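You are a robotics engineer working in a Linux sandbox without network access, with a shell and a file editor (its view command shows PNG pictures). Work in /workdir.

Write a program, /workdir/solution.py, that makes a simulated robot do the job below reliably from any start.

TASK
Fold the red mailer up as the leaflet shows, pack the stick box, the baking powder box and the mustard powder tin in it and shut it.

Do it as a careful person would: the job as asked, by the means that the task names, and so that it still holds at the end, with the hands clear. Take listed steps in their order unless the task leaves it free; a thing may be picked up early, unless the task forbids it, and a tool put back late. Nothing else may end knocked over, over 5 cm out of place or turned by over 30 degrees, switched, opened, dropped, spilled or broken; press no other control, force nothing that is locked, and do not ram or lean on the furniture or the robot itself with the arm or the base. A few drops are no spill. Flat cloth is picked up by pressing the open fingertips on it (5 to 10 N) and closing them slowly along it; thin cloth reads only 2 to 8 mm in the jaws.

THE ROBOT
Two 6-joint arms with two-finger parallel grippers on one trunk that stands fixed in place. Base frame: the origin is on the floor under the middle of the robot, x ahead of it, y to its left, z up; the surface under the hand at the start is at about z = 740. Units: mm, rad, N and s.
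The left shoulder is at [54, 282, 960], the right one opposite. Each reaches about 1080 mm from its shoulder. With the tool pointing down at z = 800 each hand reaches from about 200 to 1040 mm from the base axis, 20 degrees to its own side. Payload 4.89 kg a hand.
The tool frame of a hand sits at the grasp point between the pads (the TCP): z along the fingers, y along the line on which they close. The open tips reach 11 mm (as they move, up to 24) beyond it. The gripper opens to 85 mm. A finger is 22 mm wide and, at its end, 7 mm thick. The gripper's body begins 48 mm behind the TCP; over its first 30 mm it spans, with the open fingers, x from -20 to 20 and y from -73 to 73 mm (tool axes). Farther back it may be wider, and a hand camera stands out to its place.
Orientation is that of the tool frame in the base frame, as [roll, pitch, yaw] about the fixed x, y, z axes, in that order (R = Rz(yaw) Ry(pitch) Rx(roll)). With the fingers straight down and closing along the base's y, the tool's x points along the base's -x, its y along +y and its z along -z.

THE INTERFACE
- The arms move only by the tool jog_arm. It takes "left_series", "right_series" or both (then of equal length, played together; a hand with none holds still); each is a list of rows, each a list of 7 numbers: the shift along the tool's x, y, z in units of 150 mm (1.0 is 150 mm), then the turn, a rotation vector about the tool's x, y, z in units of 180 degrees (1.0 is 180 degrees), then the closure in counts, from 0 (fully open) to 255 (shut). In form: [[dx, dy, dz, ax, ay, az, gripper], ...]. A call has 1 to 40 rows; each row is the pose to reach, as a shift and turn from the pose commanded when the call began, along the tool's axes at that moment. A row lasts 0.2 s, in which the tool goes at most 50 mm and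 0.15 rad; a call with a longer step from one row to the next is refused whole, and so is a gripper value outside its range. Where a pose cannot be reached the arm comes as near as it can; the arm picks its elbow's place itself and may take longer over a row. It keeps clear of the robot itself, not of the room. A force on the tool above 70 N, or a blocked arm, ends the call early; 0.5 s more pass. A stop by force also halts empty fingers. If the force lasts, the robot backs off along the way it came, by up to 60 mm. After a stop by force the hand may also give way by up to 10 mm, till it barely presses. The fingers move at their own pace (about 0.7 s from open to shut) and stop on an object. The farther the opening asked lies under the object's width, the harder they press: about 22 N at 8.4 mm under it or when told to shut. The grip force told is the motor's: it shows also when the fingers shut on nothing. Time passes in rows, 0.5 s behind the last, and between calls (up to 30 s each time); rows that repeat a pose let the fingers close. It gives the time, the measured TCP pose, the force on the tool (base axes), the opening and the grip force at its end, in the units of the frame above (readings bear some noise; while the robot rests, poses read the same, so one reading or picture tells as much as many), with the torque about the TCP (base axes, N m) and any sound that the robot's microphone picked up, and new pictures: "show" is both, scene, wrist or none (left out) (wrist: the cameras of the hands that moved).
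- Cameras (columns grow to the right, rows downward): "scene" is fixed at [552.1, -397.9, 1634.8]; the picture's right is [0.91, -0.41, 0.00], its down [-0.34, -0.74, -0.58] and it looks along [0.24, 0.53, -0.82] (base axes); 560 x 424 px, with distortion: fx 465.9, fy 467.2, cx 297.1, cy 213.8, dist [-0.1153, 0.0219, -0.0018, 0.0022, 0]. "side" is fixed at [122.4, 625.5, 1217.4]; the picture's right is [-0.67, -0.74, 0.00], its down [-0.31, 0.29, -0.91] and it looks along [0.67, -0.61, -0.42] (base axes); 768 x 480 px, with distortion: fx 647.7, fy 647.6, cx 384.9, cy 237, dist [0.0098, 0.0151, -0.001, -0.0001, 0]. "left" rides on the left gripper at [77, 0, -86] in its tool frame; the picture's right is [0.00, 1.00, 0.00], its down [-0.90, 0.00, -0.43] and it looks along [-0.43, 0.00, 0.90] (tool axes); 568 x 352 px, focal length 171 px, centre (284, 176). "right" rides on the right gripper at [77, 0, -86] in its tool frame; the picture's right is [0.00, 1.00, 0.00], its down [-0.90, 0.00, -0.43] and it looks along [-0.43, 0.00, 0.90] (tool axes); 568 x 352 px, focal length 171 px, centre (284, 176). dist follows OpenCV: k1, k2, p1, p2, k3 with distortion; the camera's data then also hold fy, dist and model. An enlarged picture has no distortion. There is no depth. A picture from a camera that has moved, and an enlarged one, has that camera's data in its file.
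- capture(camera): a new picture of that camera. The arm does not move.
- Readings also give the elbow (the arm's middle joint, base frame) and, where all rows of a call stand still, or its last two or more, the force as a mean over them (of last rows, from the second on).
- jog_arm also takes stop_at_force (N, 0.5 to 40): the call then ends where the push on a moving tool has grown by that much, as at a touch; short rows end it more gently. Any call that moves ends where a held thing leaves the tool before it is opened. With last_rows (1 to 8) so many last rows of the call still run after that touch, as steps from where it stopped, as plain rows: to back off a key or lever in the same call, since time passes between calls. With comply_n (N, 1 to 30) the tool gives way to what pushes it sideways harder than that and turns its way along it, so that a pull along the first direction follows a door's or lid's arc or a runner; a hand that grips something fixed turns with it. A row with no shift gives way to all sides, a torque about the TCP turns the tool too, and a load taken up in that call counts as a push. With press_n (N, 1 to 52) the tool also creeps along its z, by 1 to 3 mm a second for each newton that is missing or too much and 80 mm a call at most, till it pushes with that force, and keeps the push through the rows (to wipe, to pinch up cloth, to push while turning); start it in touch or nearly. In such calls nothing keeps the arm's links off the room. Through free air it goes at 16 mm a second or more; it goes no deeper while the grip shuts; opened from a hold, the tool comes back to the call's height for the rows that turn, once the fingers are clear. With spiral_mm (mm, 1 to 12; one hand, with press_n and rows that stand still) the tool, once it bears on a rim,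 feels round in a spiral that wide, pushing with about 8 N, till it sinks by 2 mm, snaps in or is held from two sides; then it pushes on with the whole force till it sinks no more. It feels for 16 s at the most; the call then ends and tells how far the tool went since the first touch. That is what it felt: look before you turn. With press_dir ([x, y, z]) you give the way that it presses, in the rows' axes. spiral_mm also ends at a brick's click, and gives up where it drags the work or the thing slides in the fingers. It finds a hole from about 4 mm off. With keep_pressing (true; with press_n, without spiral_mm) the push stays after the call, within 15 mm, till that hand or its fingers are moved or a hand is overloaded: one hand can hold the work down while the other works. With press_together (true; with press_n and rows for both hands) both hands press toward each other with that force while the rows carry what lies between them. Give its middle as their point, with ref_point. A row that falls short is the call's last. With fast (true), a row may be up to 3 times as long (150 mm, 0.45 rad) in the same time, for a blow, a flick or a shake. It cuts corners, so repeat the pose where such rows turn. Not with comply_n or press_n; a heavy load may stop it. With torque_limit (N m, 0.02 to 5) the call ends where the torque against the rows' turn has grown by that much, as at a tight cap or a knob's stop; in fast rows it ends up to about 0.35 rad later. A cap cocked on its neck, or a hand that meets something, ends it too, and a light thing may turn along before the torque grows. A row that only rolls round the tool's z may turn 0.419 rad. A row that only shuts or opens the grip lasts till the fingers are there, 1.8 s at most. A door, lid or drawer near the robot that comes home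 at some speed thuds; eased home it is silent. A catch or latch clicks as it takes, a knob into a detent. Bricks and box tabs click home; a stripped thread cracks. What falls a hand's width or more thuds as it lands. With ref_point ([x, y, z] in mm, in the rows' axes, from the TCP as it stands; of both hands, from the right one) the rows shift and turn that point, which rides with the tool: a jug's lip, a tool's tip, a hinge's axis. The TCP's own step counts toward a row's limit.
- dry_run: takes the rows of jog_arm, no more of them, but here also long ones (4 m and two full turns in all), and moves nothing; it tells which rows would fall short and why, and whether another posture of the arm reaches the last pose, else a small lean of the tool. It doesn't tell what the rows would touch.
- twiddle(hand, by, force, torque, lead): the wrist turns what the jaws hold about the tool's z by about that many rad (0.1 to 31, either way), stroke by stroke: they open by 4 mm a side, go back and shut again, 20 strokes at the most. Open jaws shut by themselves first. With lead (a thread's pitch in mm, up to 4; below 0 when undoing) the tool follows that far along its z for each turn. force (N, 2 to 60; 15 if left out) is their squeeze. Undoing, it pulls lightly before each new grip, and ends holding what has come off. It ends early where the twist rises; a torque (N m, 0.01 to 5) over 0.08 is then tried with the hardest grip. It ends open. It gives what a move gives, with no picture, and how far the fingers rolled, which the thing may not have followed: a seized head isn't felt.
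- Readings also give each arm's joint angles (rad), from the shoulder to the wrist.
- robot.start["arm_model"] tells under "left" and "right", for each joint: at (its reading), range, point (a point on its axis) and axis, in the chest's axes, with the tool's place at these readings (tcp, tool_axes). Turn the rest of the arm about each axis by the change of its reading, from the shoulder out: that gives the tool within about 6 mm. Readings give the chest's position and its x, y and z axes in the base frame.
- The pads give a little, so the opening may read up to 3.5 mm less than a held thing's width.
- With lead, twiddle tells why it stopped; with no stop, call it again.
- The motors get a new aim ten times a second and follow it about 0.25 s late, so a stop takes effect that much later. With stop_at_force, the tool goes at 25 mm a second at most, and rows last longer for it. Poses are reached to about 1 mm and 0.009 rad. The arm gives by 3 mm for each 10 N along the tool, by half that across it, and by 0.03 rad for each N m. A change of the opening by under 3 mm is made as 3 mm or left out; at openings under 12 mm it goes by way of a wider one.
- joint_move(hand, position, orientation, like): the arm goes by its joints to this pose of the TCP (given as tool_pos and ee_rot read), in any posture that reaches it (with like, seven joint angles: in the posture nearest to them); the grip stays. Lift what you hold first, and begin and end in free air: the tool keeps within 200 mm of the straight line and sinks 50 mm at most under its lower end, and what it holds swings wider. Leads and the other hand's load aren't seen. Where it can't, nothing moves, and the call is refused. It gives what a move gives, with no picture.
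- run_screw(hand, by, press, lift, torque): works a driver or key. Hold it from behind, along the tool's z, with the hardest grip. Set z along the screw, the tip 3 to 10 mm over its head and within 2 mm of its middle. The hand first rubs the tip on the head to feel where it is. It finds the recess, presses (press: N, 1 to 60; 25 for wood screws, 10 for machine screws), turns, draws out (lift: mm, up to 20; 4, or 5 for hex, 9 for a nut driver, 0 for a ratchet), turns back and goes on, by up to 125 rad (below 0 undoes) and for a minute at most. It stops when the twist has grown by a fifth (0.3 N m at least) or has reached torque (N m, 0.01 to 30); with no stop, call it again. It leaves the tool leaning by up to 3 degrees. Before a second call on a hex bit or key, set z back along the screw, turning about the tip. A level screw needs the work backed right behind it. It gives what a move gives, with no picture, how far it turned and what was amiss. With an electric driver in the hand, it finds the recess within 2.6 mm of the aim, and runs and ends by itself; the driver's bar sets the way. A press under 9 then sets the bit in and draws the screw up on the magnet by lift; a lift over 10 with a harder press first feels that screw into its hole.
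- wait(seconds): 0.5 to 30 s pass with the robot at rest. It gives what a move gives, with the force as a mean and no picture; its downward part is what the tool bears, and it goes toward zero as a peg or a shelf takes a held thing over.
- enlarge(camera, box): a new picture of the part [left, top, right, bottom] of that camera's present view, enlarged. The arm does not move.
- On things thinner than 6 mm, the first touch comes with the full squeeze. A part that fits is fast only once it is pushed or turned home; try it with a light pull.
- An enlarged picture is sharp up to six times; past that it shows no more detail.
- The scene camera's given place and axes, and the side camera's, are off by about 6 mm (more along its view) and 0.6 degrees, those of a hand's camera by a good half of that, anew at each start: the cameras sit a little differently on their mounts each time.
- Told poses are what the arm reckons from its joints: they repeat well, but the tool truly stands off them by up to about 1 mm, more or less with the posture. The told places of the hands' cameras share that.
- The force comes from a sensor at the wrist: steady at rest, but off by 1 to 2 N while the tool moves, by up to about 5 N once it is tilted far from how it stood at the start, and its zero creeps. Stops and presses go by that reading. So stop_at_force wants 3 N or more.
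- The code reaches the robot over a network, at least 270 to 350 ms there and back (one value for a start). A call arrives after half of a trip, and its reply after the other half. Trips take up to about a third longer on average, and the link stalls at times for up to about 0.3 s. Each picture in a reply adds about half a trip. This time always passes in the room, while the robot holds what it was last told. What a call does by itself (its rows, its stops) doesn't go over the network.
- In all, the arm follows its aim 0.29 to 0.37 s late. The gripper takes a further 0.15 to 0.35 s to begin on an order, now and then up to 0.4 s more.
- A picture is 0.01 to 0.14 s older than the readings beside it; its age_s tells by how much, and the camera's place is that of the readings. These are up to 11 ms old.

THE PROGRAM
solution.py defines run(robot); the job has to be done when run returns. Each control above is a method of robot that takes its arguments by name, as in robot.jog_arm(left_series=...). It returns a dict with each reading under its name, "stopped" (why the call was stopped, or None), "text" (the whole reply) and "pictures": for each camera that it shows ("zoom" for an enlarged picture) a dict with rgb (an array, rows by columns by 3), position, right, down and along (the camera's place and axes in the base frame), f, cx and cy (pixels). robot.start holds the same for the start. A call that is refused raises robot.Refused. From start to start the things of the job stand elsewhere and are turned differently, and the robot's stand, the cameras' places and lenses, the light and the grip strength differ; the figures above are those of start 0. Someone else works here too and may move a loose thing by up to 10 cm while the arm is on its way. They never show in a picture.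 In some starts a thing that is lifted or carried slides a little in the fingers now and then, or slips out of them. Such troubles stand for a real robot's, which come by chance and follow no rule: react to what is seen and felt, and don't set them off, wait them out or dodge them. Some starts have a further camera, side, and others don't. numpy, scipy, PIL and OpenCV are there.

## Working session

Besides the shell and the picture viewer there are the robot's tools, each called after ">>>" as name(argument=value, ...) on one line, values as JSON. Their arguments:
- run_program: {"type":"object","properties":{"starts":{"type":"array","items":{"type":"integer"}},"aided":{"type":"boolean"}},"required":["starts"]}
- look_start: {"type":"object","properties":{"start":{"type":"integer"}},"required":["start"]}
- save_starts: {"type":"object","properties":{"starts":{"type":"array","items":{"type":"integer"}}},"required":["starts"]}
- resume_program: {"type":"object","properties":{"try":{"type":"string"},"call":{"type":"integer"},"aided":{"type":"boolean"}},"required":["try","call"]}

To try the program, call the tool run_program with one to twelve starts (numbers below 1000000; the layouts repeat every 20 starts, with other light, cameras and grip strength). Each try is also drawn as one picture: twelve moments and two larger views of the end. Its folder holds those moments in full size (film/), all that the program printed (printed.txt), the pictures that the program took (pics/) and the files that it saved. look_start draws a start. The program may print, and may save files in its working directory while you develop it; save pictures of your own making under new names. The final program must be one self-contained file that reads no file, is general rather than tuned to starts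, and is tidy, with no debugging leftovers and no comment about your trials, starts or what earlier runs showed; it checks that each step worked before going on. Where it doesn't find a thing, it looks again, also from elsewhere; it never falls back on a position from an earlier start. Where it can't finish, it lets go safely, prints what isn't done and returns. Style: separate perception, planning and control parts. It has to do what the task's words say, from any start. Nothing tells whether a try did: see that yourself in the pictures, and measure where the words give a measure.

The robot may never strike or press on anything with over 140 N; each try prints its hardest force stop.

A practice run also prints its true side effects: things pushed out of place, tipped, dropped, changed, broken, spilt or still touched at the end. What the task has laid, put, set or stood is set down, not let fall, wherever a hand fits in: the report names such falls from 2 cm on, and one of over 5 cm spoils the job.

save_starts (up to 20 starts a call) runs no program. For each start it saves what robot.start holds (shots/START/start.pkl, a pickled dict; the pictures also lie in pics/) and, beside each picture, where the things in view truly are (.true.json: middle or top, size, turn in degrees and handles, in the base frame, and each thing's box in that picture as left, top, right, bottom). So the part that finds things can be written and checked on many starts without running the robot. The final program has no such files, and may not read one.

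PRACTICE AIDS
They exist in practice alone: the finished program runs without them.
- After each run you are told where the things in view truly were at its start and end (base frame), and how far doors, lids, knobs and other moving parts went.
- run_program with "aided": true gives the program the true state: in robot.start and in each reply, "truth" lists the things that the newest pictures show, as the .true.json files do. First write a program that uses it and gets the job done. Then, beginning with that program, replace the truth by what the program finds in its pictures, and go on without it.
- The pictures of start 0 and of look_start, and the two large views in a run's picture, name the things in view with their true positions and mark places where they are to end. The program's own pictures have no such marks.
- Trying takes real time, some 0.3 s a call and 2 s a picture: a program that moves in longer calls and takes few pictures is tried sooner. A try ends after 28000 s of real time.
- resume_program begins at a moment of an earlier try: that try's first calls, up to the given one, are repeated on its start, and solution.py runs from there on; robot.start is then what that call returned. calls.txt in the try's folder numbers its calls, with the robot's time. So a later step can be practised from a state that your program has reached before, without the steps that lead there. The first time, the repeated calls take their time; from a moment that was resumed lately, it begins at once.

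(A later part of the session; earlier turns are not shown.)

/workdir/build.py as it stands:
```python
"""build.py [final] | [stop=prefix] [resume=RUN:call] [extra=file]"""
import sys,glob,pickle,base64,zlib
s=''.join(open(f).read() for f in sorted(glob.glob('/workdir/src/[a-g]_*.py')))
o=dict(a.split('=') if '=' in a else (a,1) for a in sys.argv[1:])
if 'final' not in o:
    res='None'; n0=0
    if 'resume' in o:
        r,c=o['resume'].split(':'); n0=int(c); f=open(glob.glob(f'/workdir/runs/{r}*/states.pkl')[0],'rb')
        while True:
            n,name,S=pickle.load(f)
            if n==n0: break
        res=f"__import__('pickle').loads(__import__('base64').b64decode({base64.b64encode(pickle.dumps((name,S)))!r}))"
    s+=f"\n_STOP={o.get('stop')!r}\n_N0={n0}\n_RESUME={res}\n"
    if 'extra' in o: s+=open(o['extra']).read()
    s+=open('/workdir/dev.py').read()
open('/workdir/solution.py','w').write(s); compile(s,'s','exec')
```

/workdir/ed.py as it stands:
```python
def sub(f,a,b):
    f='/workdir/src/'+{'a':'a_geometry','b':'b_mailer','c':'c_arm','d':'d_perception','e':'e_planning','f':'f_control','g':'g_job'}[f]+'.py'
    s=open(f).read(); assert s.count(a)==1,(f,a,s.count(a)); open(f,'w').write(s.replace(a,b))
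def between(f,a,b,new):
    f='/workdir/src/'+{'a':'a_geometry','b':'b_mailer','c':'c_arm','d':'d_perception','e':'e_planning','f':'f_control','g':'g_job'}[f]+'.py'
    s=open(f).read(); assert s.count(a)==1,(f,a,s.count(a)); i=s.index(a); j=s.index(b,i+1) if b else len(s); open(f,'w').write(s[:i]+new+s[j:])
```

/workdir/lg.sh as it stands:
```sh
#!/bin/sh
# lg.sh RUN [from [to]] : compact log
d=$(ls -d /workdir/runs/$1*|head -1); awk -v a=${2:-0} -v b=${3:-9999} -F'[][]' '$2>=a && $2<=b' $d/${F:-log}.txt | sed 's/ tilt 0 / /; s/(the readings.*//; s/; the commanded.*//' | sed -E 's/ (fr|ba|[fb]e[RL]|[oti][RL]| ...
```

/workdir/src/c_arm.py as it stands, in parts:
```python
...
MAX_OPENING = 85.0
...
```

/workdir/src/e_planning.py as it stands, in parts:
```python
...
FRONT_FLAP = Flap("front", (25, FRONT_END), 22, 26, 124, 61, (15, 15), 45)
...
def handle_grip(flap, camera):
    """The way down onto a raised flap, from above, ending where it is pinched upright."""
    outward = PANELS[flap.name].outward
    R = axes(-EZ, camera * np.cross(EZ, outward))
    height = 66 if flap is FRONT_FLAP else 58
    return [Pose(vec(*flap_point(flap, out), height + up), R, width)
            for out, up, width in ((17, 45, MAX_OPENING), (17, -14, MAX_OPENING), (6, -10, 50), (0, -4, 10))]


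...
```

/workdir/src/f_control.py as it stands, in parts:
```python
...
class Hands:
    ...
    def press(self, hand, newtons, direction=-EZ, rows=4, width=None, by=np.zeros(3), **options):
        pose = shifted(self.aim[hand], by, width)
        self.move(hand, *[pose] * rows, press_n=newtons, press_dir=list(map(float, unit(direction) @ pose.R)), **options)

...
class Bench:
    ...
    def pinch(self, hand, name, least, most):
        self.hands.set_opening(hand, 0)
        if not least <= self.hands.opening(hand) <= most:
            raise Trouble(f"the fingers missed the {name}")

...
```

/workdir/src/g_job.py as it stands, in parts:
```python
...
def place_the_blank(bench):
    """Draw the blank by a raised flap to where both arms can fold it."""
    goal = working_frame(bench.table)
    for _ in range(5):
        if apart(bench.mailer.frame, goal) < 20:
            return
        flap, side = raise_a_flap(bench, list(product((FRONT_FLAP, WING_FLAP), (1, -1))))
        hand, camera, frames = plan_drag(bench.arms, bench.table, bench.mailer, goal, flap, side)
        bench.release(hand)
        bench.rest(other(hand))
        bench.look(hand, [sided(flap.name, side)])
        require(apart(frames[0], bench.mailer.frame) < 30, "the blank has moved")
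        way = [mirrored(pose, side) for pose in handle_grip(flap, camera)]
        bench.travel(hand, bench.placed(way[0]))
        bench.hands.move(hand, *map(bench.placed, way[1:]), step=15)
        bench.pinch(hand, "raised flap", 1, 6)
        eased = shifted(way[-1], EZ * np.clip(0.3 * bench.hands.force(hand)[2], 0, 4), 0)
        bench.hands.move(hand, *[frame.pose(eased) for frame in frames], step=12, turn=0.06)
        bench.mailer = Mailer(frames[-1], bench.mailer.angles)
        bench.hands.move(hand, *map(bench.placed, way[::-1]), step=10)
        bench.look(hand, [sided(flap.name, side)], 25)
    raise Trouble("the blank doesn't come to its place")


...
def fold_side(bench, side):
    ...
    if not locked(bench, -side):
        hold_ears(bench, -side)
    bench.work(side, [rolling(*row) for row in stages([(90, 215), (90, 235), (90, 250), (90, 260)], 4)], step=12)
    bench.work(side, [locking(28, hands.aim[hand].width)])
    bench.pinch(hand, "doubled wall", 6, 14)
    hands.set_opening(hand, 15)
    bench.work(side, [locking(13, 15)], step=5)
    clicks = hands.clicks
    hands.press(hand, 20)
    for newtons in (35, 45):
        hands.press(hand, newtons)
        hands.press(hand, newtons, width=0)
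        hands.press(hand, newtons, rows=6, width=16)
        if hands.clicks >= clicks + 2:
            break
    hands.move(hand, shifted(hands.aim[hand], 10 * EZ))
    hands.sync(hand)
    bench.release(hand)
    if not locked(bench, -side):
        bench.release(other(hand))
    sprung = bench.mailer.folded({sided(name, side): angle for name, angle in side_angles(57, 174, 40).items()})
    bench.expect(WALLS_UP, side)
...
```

```bash
cd /workdir; F=calls_log W=230 ./lg.sh 059_start4 232 250; echo; F=calls_log W=230 ./lg.sh 059_start4 283 300; echo;  F=calls_log W=230 ./lg.sh 059_start4 314 330; echo; F=calls_log W=200 ./lg.sh 059_start4 77 94
```

```text
[232] l 2 8 [-102.1 2.2 82.4] F [-0.2 0.4 6.5] w 44.8 [605, 3, 741] -88.0 0 tR=9 iR=116 wR=32 feL=83 beL=83
[233] l 2 8 [-102.1 1.7 82.1] F [-0.3 0. 5.6] w 37.6 [605, 3, 741] -88.0 0 tR=9 iR=116 wR=32 feL=83 beL=83
[234] l 2 8 [-102.2 1.4 80.8] F [-0.4 -0.1 7.7] w 27.0 [605, 3, 741] -88.0 0 tR=9 iR=116 wR=25 feL=83 beL=83
[235] l 6 20 [-102. 2.3 76.7] F [-0.8 0.3 15.8] w 29.3 [605, 3, 742] -88.0 0 tR=9 iR=116 feL=83 beL=83
[236] r 12 [90.2 5.4 64.3] F [-2.3 -0.9 8.1] w 17.5 [605, 4, 741] -88.0 0 tR=28 iR=134 wR=11 feL=84 beL=86
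[237] r 1 [91.1 2.8 58.1] F [-0.2 1.5 -0.5] w 16.0 [605, 4, 742] -88.0 0 tR=39 iR=128 wR=12 feL=84 beL=86
[238] r 1 [92.9 2.3 57.6] F [-7.5 1.7 3.9] w 16.0 [604, 4, 741] -89.0 0 tR=41 iR=129 wR=12 feL=84 beL=86
[239] r 2 [94.3 2.6 55.7] F [-3.9 1.1 0.1] w 9.1 [604, 3, 741] -89.0 0 tR=56 iR=123 wR=14 feL=84 beL=86
[240] r 2 [94.2 2.3 55.9] F [-0.9 0. -1. ] w 15.6 [604, 3, 742] -89.0 0 tR=54 iR=120 wR=14 feL=84 beL=86
[241] r 3 [95.2 1.7 40.8] F [-2.5 -1.2 1.8] w 15.6 [604, 3, 741] -89.0 0 tR=53 iR=123 wR=14 feL=84 beL=85
[242] r 4 20 [94.7 1.9 32.9] F [-1.9 -1.8 16.2] w 15.2 [604, 3, 741] -89.0 0 tR=57 iR=120 wR=14 feL=84 beL=85
[243] r 4 35 [94.4 2. 31.3] F [-0.7 -5.9 34.3] w 15.2 [604, 3, 741] -89.0 0 tR=70 iR=107 wR=22 feL=84 beL=86
[244] r 4 35 [94.6 2.1 31.2] F [-1. -4.1 35. ] w 9.1 [605, 3, 741] -89.0 0 tR=70 iR=110 wR=22 feL=84 beL=85
[245] r 6 35 [94.7 2.2 30.9] F [1.3 -5.5 34.7] w 16.3 [605, 3, 741] -88.0 0 tR=72 iR=107 wR=22 feL=84 beL=85
[246] r 4 45 [94.8 2.2 30.6] F [0.6 -6. 45.2] w 16.3 [605, 3, 741] -88.0 0 tR=73 iR=106 wR=23 feL=84 beL=85
[247] r 4 45 [94.7 2.5 29.4] F [-1. -6.4 47.1] w 9.5 [605, 3, 741] -88.0 0 wR=23 feL=83 beL=85
[248] r 6 45 [94.6 2.2 28.8] F [0.2 -2.2 45.8] w 16.3 [605, 3, 741] -88.0 0 tR=94 iR=86 wR=23 feL=84 beL=85
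[249] r 1 [94.8 2.4 29.2] F [-1.6 0.2 23.8] w 16.3 [605, 3, 741] -88.0 0 tR=94 iR=86 wR=23 feL=84 beL=85
[250] r 2 [95.1 1.9 30.3] F [0.6 -1.3 -0.9] w 55.1 [605, 3, 742] -88.0 0 tR=94 iR=86 wR=23 feL=84 beL=86

[283] l 16 [-80.5 5.7 77.2] F [-2.2 0.2 0.4] w 37.6 [608, 6, 742] -90.0 0 tL=17 iL=108
[284] l 12 [-91.7 5.5 61.7] F [1.7 0.4 8. ] w 16.0 [608, 6, 742] -90.0 0 tL=37 iL=130
[285] l 1 [-93.3 2.8 56. ] F [0.7 -0.3 1.9] w 15.6 [607, 8, 742] -90.0 0 tL=42 iL=127
[286] l 1 [-94. 2. 56.1] F [2.1 0.7 3.4] w 15.2 [607, 8, 742] -90.0 0 tL=43 iL=127
[287] l 2 [-95.2 2.5 55.5] F [-2. 0.7 1.4] w 9.9 [607, 7, 742] -90.0 0 tL=53 iL=124
[288] l 2 [-94.3 2.3 55.7] F [0.8 0. 0.4] w 15.6 [607, 8, 742] -90.0 0 tL=49 iL=122
[289] l 3 [-94.7 2.1 41.1] F [1.6 0.2 2.2] w 16.0 [607, 8, 742] -90.0 0 wR=23 tL=49 iL=125
[290] l 4 20 [-94.4 1.9 32.4] F [2.5 -3. 14.7] w 15.6 [607, 8, 742] -90.0 0 wR=23 tL=68 iL=108
[291] l 4 35 [-94. 1.8 31.4] F [0.1 -5.5 33.7] w 15.2 [607, 8, 742] -90.0 0 wR=23 tL=71 iL=104
[292] l 4 35 [-94.7 1.9 31.3] F [-1. -3.4 34. ] w 12.5 [607, 8, 742] -90.0 0 wR=23 tL=70 iL=108
[293] l 6 35 [-94. 2.1 31.3] F [-0.1 -4.4 34.2] w 16.0 [607, 8, 742] -90.0 0 wR=23 tL=70 iL=108
[294] l 4 45 [-93.8 2.1 31.1] F [-1.3 -5.7 44.9] w 16.0 [607, 8, 742] -90.0 0 wR=23 tL=70 iL=107
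[295] l 4 45 [-95. 2.1 31. ] F [-2.9 -3.4 45.2] w 12.2 [607, 8, 742] -90.0 0 wR=23 tL=70 iL=108
[296] l 6 45 [-94.2 2.5 31.2] F [-0.8 -3.5 44.9] w 15.6 [607, 8, 742] -90.0 0 wR=23 tL=70 iL=108
[297] l 1 [-94.4 2.7 31.7] F [2. 0.5 23.1] w 15.6 [607, 8, 742] -90.0 0 wR=23 tL=70 iL=108
[298] l 2 [-94.7 2.2 33.2] F [-1.1 0.6 1.7] w 54.7 [608, 7, 741] -90.0 0 wR=23 tL=58 iL=99
[299] l 6 [-95.3 1.3 100.5] F [-0.5 0.4 0.2] w 54.7 [608, 7, 742] -90.0 0 feL=86 beL=86 oL=52 tL=40 iL=74
[300] l 10 [-165.2 6.3 253.1] F [0.7 0.4 0.3] w 85.1 [608, 8, 742] -90.0 0 li=8 wR=23

[314] l 7 [-145.5 6.2 70. ] F [-1.6 1.3 2.9] w 49.0 [608, 10, 742] -90.0 0 feL=86 beL=86 oL=51 tL=40 iL=74
[315] l 16 [-80.5 6. 77.5] F [-2.5 0.3 0.4] w 36.9 [608, 9, 742] -90.0 0 tL=44 iL=82
[316] l 12 [-92.1 5.7 59.3] F [-1.3 -0.1 2.1] w 14.8 [608, 9, 742] -91.0 0 tL=57 iL=114
[317] l 1 [-94.5 2.3 55. ] F [0.2 0.5 2. ] w 14.4 [608, 10, 742] -90.0 0 wR=23 tL=58 iL=117
[318] l 2 [-94.8 2.4 54.7] F [-1.6 0.6 0.7] w 9.1 [608, 10, 742] -90.0 0 wR=23 tL=59 iL=120
[319] l 2 [-94.7 2.2 54.9] F [0.2 -0.4 1.1] w 15.2 [608, 10, 742] -90.0 0 wR=23 tL=59 iL=116
[320] l 3 [-94.1 2.1 40. ] F [0.3 0.1 1.6] w 15.2 [608, 10, 742] -90.0 0 wR=23 tL=58 iL=117
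[321] l 4 20 [-94.3 2.6 32. ] F [-1.9 -2.6 15.5] w 15.2 [608, 10, 742] -90.0 0 wR=23 tL=70 iL=107
[322] l 4 35 [-94.1 2.5 31.4] F [-2.4 -4.9 33.7] w 15.2 [608, 10, 742] -91.0 0 wR=23 tL=70 iL=107
[323] l 4 35 [-94.3 2.8 31.5] F [-2.6 -4.7 35.6] w 10.6 [608, 10, 742] -91.0 0 wR=23 tL=70 iL=109
[324] l 6 35 [-94.2 2.9 31.4] F [-1.4 -2.5 35.7] w 15.6 [608, 10, 742] -91.0 0 wR=23 tL=70 iL=109
[325] l 4 45 [-94. 2.8 31.2] F [-2.1 -3.4 44. ] w 15.6 [608, 10, 742] -91.0 0 wR=23 tL=70 iL=109
[326] l 4 45 [-94.3 2.8 31.1] F [-3.4 -2.5 46.9] w 10.3 [608, 10, 742] -91.0 0 wR=23 tL=69 iL=110
[327] l 6 45 [-93.3 2.8 29.2] F [-0.8 -3.9 43.9] w 16.3 [608, 10, 742] -91.0 0 wR=23 tL=94 iL=86
[328] l 1 [-94. 2.9 29.6] F [-0.4 -1.6 24.6] w 16.3 [608, 10, 742] -91.0 0 wR=23 tL=94 iL=86
[329] l 2 [-94. 3. 30.2] F [-0.7 -0.2 0.6] w 55.1 [608, 10, 742] -91.0 0 wR=23
[330] l 6 [-94.7 1.6 98.6] F [-1.2 0.4 -0.2] w 55.1 [608, 10, 742] -91.0 0

[78] l 18 [-25.4 -73.9 111.4] F [-0.5 0.1 0.7] w 84.7 [661, -71, 742] -61.0 0 fr=60
[79] l 6 [-25.1 -56. 63.3] F [0.2 -0.5 2.9] w 13.3 [682, -59, 741] -62.0 0 fr=64
[80] l 2 [-24.4 -55.7 66.8] F [0.9 3.1 7.9] w 7.2 [672, -66, 741] -62.0 0 fr=78
[81] l 2 [-24.5 -55.3 67.4] F [-0.5 -0.2 0.1] w 31.9 [673, -65, 742] -62.0 0 fr=65
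[82] l 2 [-24.7 -56.8 132.1] F [0.3 -0.5 0. ] w 31.9 [674, -64, 742] -62.0 0 fr=60
[83] l 18 [-583.7 78.8 334.7] F [0.4 0. 0.5] w 31.9 [674, -64, 742] -62.0 0 
[84] r 10 [125.7 -67. 251.5] F [0.5 -0.4 -0.6] w 84.7 [674, -64, 742] -62.0 0 fr=60
[86] r 10 [266.4 -390.4 339.5] F [0.5 -0.4 -0.1] w 84.7 [674, -64, 742] -62.0 0 
[87] l 18 [-167.9 88. 248. ] F [-0.5 0.3 1.8] w 85.1 [674, -64, 742] -62.0 0 fr=60
[89] l 18 [24.9 -73.3 108.9] F [-0.8 0.6 0.6] w 85.1 [674, -64, 742] -62.0 0 fr=60
[90] l 6 [24.8 -56.4 62. ] F [0.7 0.4 2.5] w 12.9 [692, -54, 741] -62.0 0 fr=68
[91] l 2 [25.7 -55.2 64.6] F [-0.2 1.2 7.2] w 3.0 [677, -63, 741] -62.0 0
[92] l 16 [-99.2 -106.5 64.4] F [1.4 0.8 2.3] w 2.7 [591, -1, 742] -90.0 0
[93] l 10 [24.9 -73. 110.4] F [0. 0.3 0. ] w 84.7 [600, 0, 742] -90.0 0 fr=60
[94] l 18 [-166.4 7.2 251. ] F [-0.1 0.3 1.8] w 84.7 [600, 0, 742] -90.0 0 fr=60
```

```bash
cd /workdir; awk -F'[][]' '$2>=209 && $2<=235' runs/059_start4/calls_log.txt | sed -E 's/\.0,/,/g; s/  +/ /g; s/ (oR|tR|iR|feR|beR|li)=[0-9]+//g' | cut -c1-200; sed -n '/^\[2[12][0-9]\]/p' runs/059_start4/log.txt | cut -c1-160
```

```text
[209] r 11 [215.4 6.3 85.3] F [-0.4 -1.6 -1.4] w 49.8 [605, 0, 741.0] -88.0 0 fr=68 ba=66 feL=84 beL=84
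[210] r 7 [145.6 6. 69.9] F [ 1. -1.6 -0.7] w 49.8 [605, 0, 741.0] -88.0 0 fr=68 ba=66 wR=45 feL=84 beL=84
[211] r 16 [79.9 5.8 78.2] F [ 2.6 -0.5 2.1] w 37.6 [605, 0, 741.0] -88.0 0 fr=68 ba=66 wR=45 feL=84 beL=84
[212] l 2 [-24. -6.6 38.8] F [-0.9 0.2 0.4] w 0.0 [605, 1, 741.0] -88.0 0 fr=68 ba=66 wR=45 feL=84 beL=84
[213] l 3 [-52.9 -20.4 154.5] F [-0.5 0.4 0.5] w 0.0 [605, 1, 741.0] -88.0 0 fr=68 ba=66 wR=45 feL=84
[214] l 10 [-166.3 9.9 252.9] F [0. 0.3 1.1] w 85.1 [605, 2, 741.0] -88.0 0 fr=68 ba=66 wR=45
[216] l 18 [-99.5 5. 126.2] F [-0.7 0. 0.2] w 84.7 [605, 2, 741.0] -88.0 0 fr=68 ba=66 wR=45 feL=84 beL=84
[217] l 1 [-99.7 4.9 94.9] F [-0.2 0.3 0.7] w 84.7 [605, 3, 741.0] -88.0 0 ba=66 wR=45 feL=84 beL=84
[218] l 10 [-99.8 5.2 85. ] F [-0.9 0.3 1.8] w 85.5 [605, 3, 741.0] -88.0 0 wR=45 feL=84 beL=84
[219] l 2 8 [-100.6 3.6 84.9] F [-0.7 0.9 1.8] w 69.9 [605, 3, 741.0] -88.0 0 wR=45 feL=84 beL=84
[220] l 2 8 [-101. 2.7 84.8] F [-0.5 1.1 2.3] w 56.2 [605, 3, 741.0] -88.0 0 wR=45 feL=84 beL=84
[221] l 2 8 [-101.5 2.1 85.4] F [-0.6 0.7 3.2] w 42.9 [605, 3, 741.0] -88.0 0 wR=45 feL=84 beL=84
[222] l 2 8 [-102.1 0.9 79.8] F [-0.1 -0.4 5.5] w 30.0 [605, 3, 741.0] -88.0 0 wR=42 feL=83 beL=83
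[223] l 6 20 [-102. 2. 70.3] F [-0.8 -0.8 12.2] w 33.8 [605, 3, 741.0] -88.0 0 wR=16 feL=84 beL=83
[224] l 4 [-101.8 0.9 121.8] F [-1. 0. 0.] w 31.2 [605, 3, 741.0] -88.0 0 fr=78 ba=78 wR=32 feL=84 beL=83
[225] l 2 [-111.5 -8.8 179.5] F [-0.1 -0.4 -0.1] w 31.2 [605, 3, 741.0] -88.0 0 fr=78 ba=77 wR=32 feL=84
[226] l 18 [-166.5 11.2 252.2] F [0. 1.1 1.4] w 85.1 [605, 3, 741.0] -88.0 0 fr=78 ba=77 wR=32
[228] l 18 [-100.7 4.4 129.4] F [-0.8 0.3 0.5] w 59.3 [605, 3, 741.0] -88.0 0 fr=78 ba=77 wR=32 feL=84 beL=83
[229] l 1 [-101. 3.4 98.5] F [-0.2 0.2 0.8] w 59.3 [605, 3, 741.0] -88.0 0 ba=77 wR=32 feL=84 beL=83
[230] l 10 [-100.9 4.8 86.2] F [-1. 0.6 1.4] w 59.7 [605, 3, 742.0] -88.0 0 wR=32 feL=84 beL=83
[231] l 2 8 [-101.6 2.9 83.9] F [0. 0.9 3.1] w 52.1 [605, 3, 741.0] -88.0 0 wR=32 feL=83 beL=83
[232] l 2 8 [-102.1 2.2 82.4] F [-0.2 0.4 6.5] w 44.8 [605, 3, 741.0] -88.0 0 wR=32 feL=83 beL=83
[233] l 2 8 [-102.1 1.7 82.1] F [-0.3 0. 5.6] w 37.6 [605, 3, 741.0] -88.0 0 wR=32 feL=83 beL=83
[234] l 2 8 [-102.2 1.4 80.8] F [-0.4 -0.1 7.7] w 27.0 [605, 3, 741.0] -88.0 0 wR=25 feL=83 beL=83
[235] l 6 20 [-102. 2.3 76.7] F [-0.8 0.3 15.8] w 29.3 [605, 3, 742.0] -88.0 0 feL=83 beL=83
[211] > hold_ears -1
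[215] LOOK l sup 0.80 mis 0.000 0.5s at [604.7   2.  -88.6] err [-0.3 -0.  -0.6] tilt 0 fr=67/68 ba=65/66 li=12/12 feR=89/90 beR=90/90 oR=91/90 tR=7/9 iR=116/11
[227] LOOK l sup 0.75 mis 0.009 0.5s at [604.4   2.8 -88.6] err [-0.6 -0.2 -0.6] tilt 0 fr=78/78 ba=75/77 li=10/8 feR=89/89 beR=90/89 oR=91/89 tR=7/9 iR=116/116
```

```bash
cd /workdir; python3 - <<'E'
from ed import *
sub('e','height = 66 if flap is FRONT_FLAP else 58','height = 50 if flap is FRONT_FLAP else 46')
sub('e','((17, 45, MAX_OPENING), (17, -14','((17, 60, MAX_OPENING), (17, -14')
sub('g','bench.pinch(hand, "raised flap", 1, 6)','bench.pinch(hand, "raised flap", 1, 9)')
between('g','    hands.press(hand, 20)\n','        if hands.clicks >= clicks + 2:','''    for newtons in (40, 48, 48):
        hands.press(hand, 12)
        hands.press(hand, 12, width=0)
        hands.press(hand, newtons, rows=6)
        hands.press(hand, newtons, rows=6, width=16)
''')
E
python3 build.py stop="fold the wings" resume=059_start4:256
```

```text
(no output)
```

>>> resume_program(try="059_start4", call=256, aided=true)

```text
start 4: the program ran to its end; ended at 797 s after 42 calls; force stops 0; side effects: gift box right side is still touched; gift box right inner is still touched; picture: runs/061_start4/film.png
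truly, at the start (base frame, mm): red mailer middle [660.0, -72.0, 741.0], turned -61.0 degrees; stick box middle [758.0, 355.0, 749.0], turned 21.0 degrees; red mailer inside top [664.0, -70.0, 743.0], turned -61.0 degrees; baking powder box middle [555.0, -313.0, 749.0], turned 175.0 degrees; mustard powder tin middle [784.0, -423.0, 749.0], turned 146.0 degrees; red mailer left inner wall middle [561.0, 108.0, 741.0], turned to 0.0 degrees (shut 90.0, open 0.0); red mailer left wall top middle [579.0, 76.0, 741.0], turned to 0.0 degrees (shut 90.0, open 0.0); red mailer left outer wall middle [596.0, 44.0, 741.0], turned to -0.0 degrees (shut 90.0, open 0.0); red mailer right inner wall middle [759.0, -252.0, 741.0], turned to 0.0 degrees (shut 90.0, open 0.0); red mailer left front ear middle [525.0, -10.0, 741.0], turned to -0.0 degrees (shut 90.0, open 0.0); red mailer left back ear middle [680.0, 76.0, 741.0], turned to 0.0 degrees (shut 90.0, open 0.0); red mailer right front ear middle [641.0, -220.0, 741.0], turned to -0.0 degrees (shut 90.0, open 0.0); red mailer right wall top middle [742.0, -220.0, 741.0], turned to 0.0 degrees (shut 90.0, open 0.0); red mailer right outer wall middle [724.0, -188.0, 741.0], turned to -0.0 degrees (shut 90.0, open 0.0); red mailer left lid wing middle [762.0, 112.0, 741.0], turned to 0.0 degrees (shut 90.0, open 0.0); red mailer front wall middle [582.0, -115.0, 741.0], turned to 0.0 degrees (shut 90.0, open 0.0)
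truly, at the end (base frame, mm): red mailer middle [608.0, 7.0, 742.0], turned -90.0 degrees; stick box middle [758.0, 355.0, 749.0], turned 21.0 degrees; red mailer inside top [612.0, 7.0, 743.0], turned -90.0 degrees; baking powder box middle [567.0, -365.0, 749.0], turned -180.0 degrees; mustard powder tin middle [784.0, -423.0, 749.0], turned 146.0 degrees; red mailer right wall top middle [607.0, -88.0, 808.0], turned to 91.9 degrees (shut 90.0, open 0.0); red mailer right front ear middle [576.0, -88.0, 774.0], turned to 89.5 degrees (shut 90.0, open 0.0); red mailer right inner wall middle [607.0, -85.0, 775.0], turned to 88.5 degrees (shut 90.0, open 0.0); red mailer right outer wall middle [607.0, -91.0, 775.0], turned to 89.6 degrees (shut 90.0, open 0.0); red mailer right back ear middle [639.0, -88.0, 774.0], turned to 89.5 degrees (shut 90.0, open 0.0); red mailer right lid wing middle [648.0, -103.0, 862.0], turned to 22.9 degrees (shut 90.0, open 0.0); red mailer front wall middle [551.0, 7.0, 775.0], turned to 89.9 degrees (shut 90.0, open 0.0); red mailer back wall middle [665.0, 7.0, 775.0], turned to 89.3 degrees (shut 90.0, open 0.0); red mailer lid middle [658.0, 7.0, 863.0], turned to 7.9 degrees (shut 90.0, open 0.0); red mailer left lid wing middle [659.0, 119.0, 863.0], turned to -1.4 degrees (shut 90.0, open 0.0); red mailer tuck flap middle [647.0, 7.0, 947.0], turned to 0.2 degrees (shut 90.0, open 0.0)
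truly, parts that move: red mailer left inner wall turns from 90 (shut) to 0 (open) degrees: 0 at the start, -0.4 to 132.8 on the way, 86.4 at the end; red mailer left wall top turns from 90 (shut) to 0 (open) degrees: 0 at the start, -0.7 to 94.1 on the way, 93 at the end; red mailer left outer wall turns from 90 (shut) to 0 (open) degrees: -0 at the start, -0 to 90.5 on the way, 89.6 at the end; red mailer right inner wall turns from 90 (shut) to 0 (open) degrees: 0 at the start, 0 to 133.9 on the way, 88.5 at the end; red mailer left front ear turns from 90 (shut) to 0 (open) degrees: -0 at the start, -12 to 161.6 on the way, 89.5 at the end; red mailer left back ear turns from 90 (shut) to 0 (open) degrees: 0 at the start, -15.9 to 160.8 on the way, 89.5 at the end; red mailer right front ear turns from 90 (shut) to 0 (open) degrees: -0 at the start, -12.2 to 163.5 on the way, 89.5 at the end; red mailer right wall top turns from 90 (shut) to 0 (open) degrees: 0 at the start, -0.6 to 94.5 on the way, 91.9 at the end
```

```bash
cd /workdir; F=calls_log W=230 ./lg.sh 061 283 300; ./lg.sh 061 283 300
```

```text
[283] l 16 [-80.8 5.4 78.3] F [-1.3 0.1 1.8] w 37.6 [608, 6, 742] -90.0 0 tL=17 iL=106
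[284] l 12 [-91.2 4.7 62.4] F [3.3 -1.1 8.2] w 17.5 [608, 7, 742] -90.0 0 tL=30 iL=133
[285] l 1 [-93.4 2.4 56.9] F [0.3 0.2 1.4] w 15.2 [608, 7, 742] -90.0 0 tL=42 iL=127
[286] l 1 [-94.3 2. 56.8] F [2.2 0.3 3. ] w 15.2 [608, 8, 742] -90.0 0 tL=43 iL=127
[287] l 2 [-95.8 2.4 55.5] F [-2.6 0.3 2.9] w 9.1 [608, 7, 742] -90.0 0 tL=56 iL=123
[288] l 2 [-94.8 2.1 55.5] F [1. -0.5 1.1] w 15.6 [608, 8, 742] -90.0 0 wR=23 tL=50 iL=122
[289] l 3 [-94.7 2.5 41. ] F [1.3 0.1 2.1] w 15.6 [608, 8, 742] -90.0 0 wR=23 tL=49 iL=125
[290] l 4 12 [-94.5 2.6 34.3] F [2.9 0.9 5.2] w 15.6 [608, 8, 741] -90.0 0 wR=23 tL=50 iL=124
[291] l 4 12 [-95.7 2.8 33.6] F [-3.4 -1. 12. ] w 9.1 [608, 7, 742] -90.0 0 wR=23 tL=59 iL=121
[292] l 6 40 [-95.7 2.9 33.1] F [-6.8 -5.3 37.8] w 9.1 [607, 7, 742] -90.0 0 wR=23 tL=61 iL=119
[293] l 6 40 [-94. 2.5 29.5] F [-2.3 -5.7 38.7] w 16.0 [608, 7, 742] -90.0 0 wR=23 tL=94 iL=86
[294] l 1 [-94.7 2.5 29.8] F [-1.9 -1.8 18.8] w 16.3 [608, 7, 742] -90.0 0 wR=23 tL=94 iL=86
[295] l 2 [-94.8 2.2 30.5] F [-1.2 -0. 1. ] w 55.1 [608, 7, 742] -90.0 0 wR=23 iL=86
[296] l 6 [-94.3 1.4 101.6] F [-1.2 0.1 0.5] w 55.1 [608, 7, 742] -90.0 0 iL=86
[297] l 10 [-166.1 6.4 252.5] F [-0.4 0.6 0.8] w 85.1 [608, 7, 742] -90.0 0 li=8 wR=23
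[287] pinch doubled wall 9.1 [0.3 2.6 2.9]
[293] heard: click, click
[298] LOOK l sup 0.71 mis 0.020 0.7s at [607.7 7.3 -90.2] err [-0.3 0.3 -0.2] li=9/8 wR=44/23 
[298] ===== fold the wings and the tuck flap
```

```bash
cd /workdir; python3 build.py
```

```text
(no output)
```

>>> run_program(starts=[0,1,2,5], aided=true)

```text
start 0: the program ran to its end; ended at 1127 s after 408 calls; force stops 0; side effects: none; picture: runs/062_start0/film.png
truly, at the start (base frame, mm): red mailer middle [694.0, 46.0, 741.0], turned -81.0 degrees; stick box middle [784.0, 383.0, 749.0], turned 92.0 degrees; red mailer inside top [698.0, 47.0, 743.0], turned -81.0 degrees; baking powder box middle [971.0, -245.0, 749.0], turned 135.0 degrees; mustard powder tin middle [931.0, -143.0, 749.0], turned -16.0 degrees; red mailer right front ear middle [626.0, -87.0, 741.0], turned to -0.0 degrees (shut 90.0, open 0.0); red mailer right inner wall middle [727.0, -156.0, 741.0], turned to 0.0 degrees (shut 90.0, open 0.0); red mailer left inner wall middle [661.0, 249.0, 741.0], turned to 0.0 degrees (shut 90.0, open 0.0); red mailer right wall top middle [721.0, -121.0, 741.0], turned to 0.0 degrees (shut 90.0, open 0.0); red mailer left front ear middle [587.0, 150.0, 741.0], turned to -0.0 degrees (shut 90.0, open 0.0); red mailer left wall top middle [667.0, 213.0, 741.0], turned to 0.0 degrees (shut 90.0, open 0.0); red mailer left outer wall middle [673.0, 176.0, 741.0], turned to -0.0 degrees (shut 90.0, open 0.0); red mailer right outer wall middle [715.0, -84.0, 741.0], turned to -0.0 degrees (shut 90.0, open 0.0); red mailer left back ear middle [762.0, 179.0, 741.0], turned to 0.0 degrees (shut 90.0, open 0.0); red mailer front wall middle [606.0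, 32.0, 741.0], turned to 0.0 degrees (shut 90.0, open 0.0); red mailer right back ear middle [801.0, -58.0, 741.0], turned to 0.0 degrees (shut 90.0, open 0.0)
truly, at the end (base frame, mm): red mailer middle [651.0, 2.0, 741.0], turned -88.0 degrees; stick box middle [683.0, -1.0, 752.0], turned -88.0 degrees; red mailer inside top [655.0, 3.0, 743.0], turned -88.0 degrees; baking powder box middle [629.0, -46.0, 752.0], turned -89.0 degrees; mustard powder tin middle [628.0, 35.0, 752.0], turned 115.0 degrees
truly, parts that move: red mailer right front ear turns from 90 (shut) to 0 (open) degrees: -0 at the start, -12.7 to 160.4 on the way, 89.5 at the end; red mailer right inner wall turns from 90 (shut) to 0 (open) degrees: 0 at the start, 0 to 136.3 on the way, 98.9 at the end; red mailer left inner wall turns from 90 (shut) to 0 (open) degrees: 0 at the start, 0 to 134.2 on the way, 89.7 at the end; red mailer right wall top turns from 90 (shut) to 0 (open) degrees: 0 at the start, -1.6 to 85 on the way, 80.4 at the end; red mailer left front ear turns from 90 (shut) to 0 (open) degrees: -0 at the start, -12.6 to 162.2 on the way, 89.5 at the end; red mailer left wall top turns from 90 (shut) to 0 (open) degrees: 0 at the start, -0.7 to 93.9 on the way, 89.7 at the end; red mailer left outer wall turns from 90 (shut) to 0 (open) degrees: -0 at the start, -0 to 90.5 on the way, 89.6 at the end; red mailer right outer wall turns from 90 (shut) to 0 (open) degrees: -0 at the start, -0 to 91.6 on the way, 89.7 at the end
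The mailer is folded, packed and shut.

start 1: the program ran to its end; ended at 1087 s after 419 calls; force stops 0; side effects: none; picture: runs/062_start1/film.png
truly, at the start (base frame, mm): red mailer middle [507.0, 129.0, 741.0], turned -93.0 degrees; stick box middle [669.0, 334.0, 749.0], turned -110.0 degrees; red mailer inside top [511.0, 129.0, 743.0], turned -93.0 degrees; baking powder box middle [622.0, -176.0, 749.0], turned 2.0 degrees; mustard powder tin middle [499.0, -178.0, 749.0], turned 60.0 degrees; red mailer left back ear middle [602.0, 244.0, 741.0], turned to 0.0 degrees (shut 90.0, open 0.0); red mailer left lid wing middle [691.0, 231.0, 741.0], turned to 0.0 degrees (shut 90.0, open 0.0); red mailer left wall top middle [516.0, 298.0, 741.0], turned to 0.0 degrees (shut 90.0, open 0.0); red mailer left outer wall middle [514.0, 261.0, 741.0], turned to -0.0 degrees (shut 90.0, open 0.0); red mailer left inner wall middle [518.0, 334.0, 741.0], turned to 0.0 degrees (shut 90.0, open 0.0); red mailer right inner wall middle [495.0, -75.0, 741.0], turned to 0.0 degrees (shut 90.0, open 0.0); red mailer back wall middle [597.0, 124.0, 741.0], turned to -0.0 degrees (shut 90.0, open 0.0); red mailer right lid wing middle [679.0, 8.0, 741.0], turned to 0.0 degrees (shut 90.0, open 0.0); red mailer lid middle [685.0, 119.0, 741.0], turned to -0.0 degrees (shut 90.0, open 0.0); red mailer right back ear middle [589.0, 5.0, 741.0], turned to 0.0 degrees (shut 90.0, open 0.0); red mailer right wall top middle [497.0, -39.0, 741.0], turned to 0.0 degrees (shut 90.0, open 0.0)
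truly, at the end (base frame, mm): red mailer middle [537.0, 0.0, 741.0], turned -88.0 degrees; stick box middle [569.0, -3.0, 752.0], turned 93.0 degrees; red mailer inside top [541.0, 0.0, 743.0], turned -88.0 degrees; baking powder box middle [519.0, -47.0, 752.0], turned 91.0 degrees; mustard powder tin middle [499.0, -333.0, 749.0], turned 54.0 degrees
truly, parts that move: red mailer left back ear turns from 90 (shut) to 0 (open) degrees: 0 at the start, -16 to 161.3 on the way, 89.5 at the end; red mailer left lid wing turns from 90 (shut) to 0 (open) degrees: 0 at the start, -1.4 to 170.3 on the way, 89.6 at the end; red mailer left wall top turns from 90 (shut) to 0 (open) degrees: 0 at the start, -0.7 to 92.5 on the way, 88.5 at the end; red mailer left outer wall turns from 90 (shut) to 0 (open) degrees: -0 at the start, -0 to 90.4 on the way, 89.6 at the end; red mailer left inner wall turns from 90 (shut) to 0 (open) degrees: 0 at the start, 0 to 131.1 on the way, 90.9 at the end; red mailer right inner wall turns from 90 (shut) to 0 (open) degrees: 0 at the start, 0 to 132.2 on the way, 89.4 at the end; red mailer back wall turns from 90 (shut) to 0 (open) degrees: -0 at the start, -0.1 to 146.9 on the way, 91.1 at the end; red mailer right lid wing turns from 90 (shut) to 0 (open) degrees: 0 at the start, 0 to 168.5 on the way, 89.1 at the end
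pack the things: the baking powder box slipped out of the fingers
The mailer is folded, packed and shut.

start 2: the program ran to its end; ended at 916 s after 359 calls; force stops 0; side effects: none; picture: runs/062_start2/film.png
truly, at the start (base frame, mm): red mailer middle [572.0, 24.0, 741.0], turned 70.0 degrees; stick box middle [536.0, 350.0, 749.0], turned 67.0 degrees; red mailer inside top [568.0, 25.0, 743.0], turned 70.0 degrees; baking powder box middle [435.0, -341.0, 749.0], turned -1.0 degrees; mustard powder tin middle [566.0, -306.0, 749.0], turned -156.0 degrees; red mailer right wall top middle [630.0, 182.0, 741.0], turned to 0.0 degrees (shut 90.0, open 0.0); red mailer right inner wall middle [643.0, 216.0, 741.0], turned to 0.0 degrees (shut 90.0, open 0.0); red mailer right outer wall middle [618.0, 148.0, 741.0], turned to -0.0 degrees (shut 90.0, open 0.0); red mailer right back ear middle [530.0, 167.0, 741.0], turned to 0.0 degrees (shut 90.0, open 0.0); red mailer right front ear middle [697.0, 106.0, 741.0], turned to -0.0 degrees (shut 90.0, open 0.0); red mailer right lid wing middle [443.0, 190.0, 741.0], turned to 0.0 degrees (shut 90.0, open 0.0); red mailer back wall middle [487.0, 55.0, 741.0], turned to -0.0 degrees (shut 90.0, open 0.0); red mailer front wall middle [656.0, -7.0, 741.0], turned to 0.0 degrees (shut 90.0, open 0.0); red mailer lid middle [405.0, 85.0, 741.0], turned to -0.0 degrees (shut 90.0, open 0.0); red mailer left front ear middle [614.0, -120.0, 741.0], turned to -0.0 degrees (shut 90.0, open 0.0); mailer leaflet middle [942.0, 55.0, 873.0], turned -89.0 degrees
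truly, at the end (base frame, mm): red mailer middle [527.0, 8.0, 741.0], turned -90.0 degrees; stick box middle [593.0, 385.0, 749.0], turned 0.0 degrees; red mailer inside top [531.0, 8.0, 743.0], turned -90.0 degrees; baking powder box middle [435.0, -341.0, 749.0], turned -1.0 degrees; mustard powder tin middle [571.0, -336.0, 749.0], turned -161.0 degrees; red mailer right lid wing middle [565.0, -99.0, 861.0], turned to 34.7 degrees (shut 90.0, open 0.0); red mailer tuck flap middle [568.0, 9.0, 947.0], turned to 0.1 degrees (shut 90.0, open 0.0); red mailer right wall top middle [527.0, -87.0, 809.0], turned to 83.1 degrees (shut 90.0, open 0.0); red mailer lid middle [578.0, 9.0, 863.0], turned to 8.4 degrees (shut 90.0, open 0.0); red mailer right outer wall middle [528.0, -90.0, 775.0], turned to 89.6 degrees (shut 90.0, open 0.0); red mailer right inner wall middle [527.0, -83.0, 776.0], turned to 96.2 degrees (shut 90.0, open 0.0); red mailer right back ear middle [560.0, -86.0, 774.0], turned to 89.5 degrees (shut 90.0, open 0.0); red mailer right front ear middle [496.0, -87.0, 774.0], turned to 89.5 degrees (shut 90.0, open 0.0); red mailer back wall middle [584.0, 9.0, 775.0], turned to 88.6 degrees (shut 90.0, open 0.0); red mailer front wall middle [470.0, 8.0, 775.0], turned to 90.2 degrees (shut 90.0, open 0.0); red mailer left lid wing middle [578.0, 121.0, 863.0], turned to -1.3 degrees (shut 90.0, open 0.0)
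truly, parts that move: red mailer right wall top turns from 90 (shut) to 0 (open) degrees: 0 at the start, -0.7 to 91.7 on the way, 83.1 at the end; red mailer right inner wall turns from 90 (shut) to 0 (open) degrees: 0 at the start, 0 to 135.1 on the way, 96.2 at the end; red mailer right outer wall turns from 90 (shut) to 0 (open) degrees: -0 at the start, -0 to 90.5 on the way, 89.6 at the end; red mailer right back ear turns from 90 (shut) to 0 (open) degrees: 0 at the start, -15.6 to 158.2 on the way, 89.5 at the end; red mailer right front ear turns from 90 (shut) to 0 (open) degrees: -0 at the start, -11.6 to 162.4 on the way, 89.5 at the end; red mailer right lid wing turns from 90 (shut) to 0 (open) degrees: 0 at the start, 0 to 104.1 on the way, 34.7 at the end; red mailer back wall turns from 90 (shut) to 0 (open) degrees: -0 at the start, -0.1 to 147.2 on the way, 88.6 at the end; red mailer front wall turns from 90 (shut) to 0 (open) degrees: 0 at the start, 0 to 144.3 on the way, 90.2 at the end
fold the side walls: a flap didn't come up
fold the side walls: the fingers missed the doubled wall
fold the side walls: the mailer isn't to be made out
fold the side walls: the fingers missed the doubled wall
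Not done: fold the side walls; fold the wings and the tuck flap; pack the things; shut the lid

start 5: the program ran to its end; ended at 1097 s after 406 calls; force stops 0; side effects: none; picture: runs/062_start5/film.png
truly, at the start (base frame, mm): red mailer middle [576.0, -152.0, 741.0], turned 107.0 degrees; stick box middle [625.0, 332.0, 749.0], turned -156.0 degrees; red mailer inside top [573.0, -153.0, 743.0], turned 107.0 degrees; baking powder box middle [642.0, -497.0, 749.0], turned -150.0 degrees; mustard powder tin middle [491.0, -420.0, 749.0], turned -18.0 degrees; red mailer right wall top middle [527.0, 10.0, 741.0], turned to 0.0 degrees (shut 90.0, open 0.0); red mailer right outer wall middle [538.0, -26.0, 741.0], turned to -0.0 degrees (shut 90.0, open 0.0); red mailer right inner wall middle [516.0, 44.0, 741.0], turned to 0.0 degrees (shut 90.0, open 0.0); red mailer right front ear middle [626.0, -11.0, 741.0], turned to -0.0 degrees (shut 90.0, open 0.0); red mailer right back ear middle [456.0, -63.0, 741.0], turned to 0.0 degrees (shut 90.0, open 0.0); red mailer left lid wing middle [439.0, -311.0, 741.0], turned to 0.0 degrees (shut 90.0, open 0.0); red mailer front wall middle [662.0, -125.0, 741.0], turned to 0.0 degrees (shut 90.0, open 0.0); red mailer left back ear middle [527.0, -293.0, 741.0], turned to 0.0 degrees (shut 90.0, open 0.0); red mailer back wall middle [490.0, -178.0, 741.0], turned to -0.0 degrees (shut 90.0, open 0.0); red mailer right lid wing middle [373.0, -97.0, 741.0], turned to 0.0 degrees (shut 90.0, open 0.0); red mailer left inner wall middle [637.0, -348.0, 741.0], turned to 0.0 degrees (shut 90.0, open 0.0)
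truly, at the end (base frame, mm): red mailer middle [480.0, 4.0, 741.0], turned -88.0 degrees; stick box middle [512.0, 1.0, 752.0], turned 92.0 degrees; red mailer inside top [484.0, 4.0, 743.0], turned -88.0 degrees; baking powder box middle [459.0, -47.0, 752.0], turned -89.0 degrees; mustard powder tin middle [459.0, 37.0, 752.0], turned -8.0 degrees
truly, parts that move: red mailer right wall top turns from 90 (shut) to 0 (open) degrees: 0 at the start, -0.7 to 92.1 on the way, 87.7 at the end; red mailer right outer wall turns from 90 (shut) to 0 (open) degrees: -0 at the start, -0 to 91.2 on the way, 89.6 at the end; red mailer right inner wall turns from 90 (shut) to 0 (open) degrees: 0 at the start, 0 to 134.3 on the way, 91.6 at the end; red mailer right front ear turns from 90 (shut) to 0 (open) degrees: -0 at the start, -13 to 163.1 on the way, 89.5 at the end; red mailer right back ear turns from 90 (shut) to 0 (open) degrees: 0 at the start, -16.5 to 161.1 on the way, 89.5 at the end; red mailer left lid wing turns from 90 (shut) to 0 (open) degrees: 0 at the start, -1.7 to 171.1 on the way, 90 at the end; red mailer front wall turns from 90 (shut) to 0 (open) degrees: 0 at the start, 0 to 145 on the way, 89.4 at the end; red mailer left back ear turns from 90 (shut) to 0 (open) degrees: 0 at the start, -16.5 to 160.3 on the way, 89.5 at the end
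The mailer is folded, packed and shut.
```

```bash
cd /workdir; ./lg.sh 062_start1 315 420 | cut -c1-190
```

```text
[319] LOOK r sup 0.74 mis 0.005 0.6s at [534.8 -0.9 -87.6] err [0.8 0.1 -0.6] li=7/7 
[319] > hold_wall -1
[322] pinch tuck flap 2.8 [0.1 0.5 -0.7]
[327] LOOK r sup 0.80 mis 0.002 0.6s at [534.8 -0.8 -87.7] err [0.8 0.2 0.3] li=-34/-32 tu=41 
[327] ===== pack the things
[332] LOOK l sup 0.85 mis 0.024 0.4s at [534.4 -0.5 -87.6] err [0.4 0.5 0.4] li=-34/-32 tu=41/40 
[332] > put_in
[332] > pick stick box
[334] THING stick 0.99 [659.5 417.1] 180 0.93 [658.5 417.6] 180 true [660, 417, 749] 180.0 tilt 0
[336] THING stick 0.99 [660.2 417.2] 180 0.96 [659.6 417.6] 0 true [660, 417, 749] 180.0 tilt 0
[342] LOOK r sup 0.80 mis 0.005 0.5s at [534.8 -0.7 -87.7] err [0.8 0.3 0.3] li=-34 tu=40/40 
[349] LOOK l sup 0.85 mis 0.026 0.4s at [533.8 -1.1 -87.8] err [1.8 -0.1 0.2] li=-34/-32 tu=40/40 
[349] THING stick 0.92 [533.5 -5.3] 92 0.92 [533.7 -5.5] 92 true [531, -5, 752] 92.0 tilt 0
[356] LOOK l sup 0.81 mis 0.024 0.5s at [534.7 -1. -88.1] err [0.7 0. -0.1] li=-34/-32 tu=40/40 
[356] THING stick 0.92 [569.7 -4.5] 92 0.90 [569.1 -4.4] 94 true [567, -4, 752] 93.0 tilt 0
[359] LOOK r sup 0.83 mis 0.019 0.5s at [533.8 -1.4 -88.3] err [-0.2 -0.4 -0.3] li=-34/-32 tu=40/40 
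[359] THING bakin 0.34 [631.9 -317.8] 118 0.32 [624. -304.6] 151 true [620, -333, 749] 0.0 tilt 0
[359] > put_in
[359] > pick baking powder box
[361] THING bakin 0.97 [619.8 -333.6] 0 0.97 [619.9 -333.4] -179 true [620, -333, 749] 0.0 tilt 0
[368] TROUBLE put_in the baking powder box slipped out of the fingers
[368] > recover
[371] LOOK r sup 0.78 mis 0.004 1.0s at [535.4 -0.6 -88.2] err [1.4 0.4 -0.2] li=-33/-32 tu=41/40 
[371] ===== pack the things
[373] LOOK r sup 0.81 mis 0.010 0.5s at [534.3 -1.4 -88.1] err [0.3 -0.4 -0.1] li=-33/-32 tu=41/40 
[373] THING stick 0.93 [569.5 -5. ] 92 0.92 [569.5 -5. ] 92 true [567, -4, 752] 93.0 tilt 0
[374] LOOK r sup 0.81 mis 0.015 0.5s at [534.1 -1. -88.3] err [0.1 -0. -0.3] li=-33/-32 tu=41/40 
[374] THING bakin 0.52 [600.6 -295.8] -162 0.48 [597.2 -293.3] 176 true [592, -313, 749] 15.0 tilt 0
[374] > put_in
[374] > pick baking powder box
[376] THING bakin 0.97 [592.8 -313.2] 14 0.97 [592.4 -312.9] 15 true [592, -313, 749] 15.0 tilt 0
[378] THING bakin 0.98 [592.8 -313.3] 14 0.91 [592.7 -314.3] 16 true [592, -313, 749] 15.0 tilt 0
[384] LOOK l sup 0.80 mis 0.006 0.6s at [535.4 -2.5 -88.1] err [1.4 -1.5 -0.1] li=-33 tu=40/40 
[391] LOOK r sup 0.76 mis 0.015 0.5s at [535.1 -1.6 -88.2] err [1.1 -0.6 -0.2] li=-33/-32 tu=40/40 
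[391] THING bakin 0.91 [516.9 -9.6] 94 0.88 [517.4 -10.4] 94 true [516, -8, 752] 92.0 tilt 0
[398] LOOK r sup 0.83 mis 0.014 0.4s at [533.9 -1.4 -88.2] err [-0.1 -0.4 -0.2] li=-33/-32 tu=40/40 
[398] THING bakin 0.91 [516.3 -48. ] 90 0.90 [516.6 -47.9] 91 true [516, -46, 752] 90.0 tilt 0
[399] LOOK r sup 0.80 mis 0.011 0.5s at [533.9 -1. -88.3] err [-0.1 0. -0.3] li=-33/-32 tu=40/40 
[399] THING musta 0.65 [521.7 -32. ] 92 0.33 [678.1 170.8] 30 true [499, -333, 749] 54.0 tilt 0
[399] ===== shut the lid
[399] > hold_wall -1
[402] pinch side wall 9.6 [1.3 -0.5 0.3]
[404] LOOK r sup 0.75 mis 0.002 0.6s at [535.4 -0.6 -88.2] err [1.4 0.4 -0.2] li=-33/-32 tu=41 
[418] LOOK r sup 0.84 mis 0.008 0.5s at [538. 0.4 -87.9] err [1. 0.4 0.1] li=91/91 tu=88/88 
```

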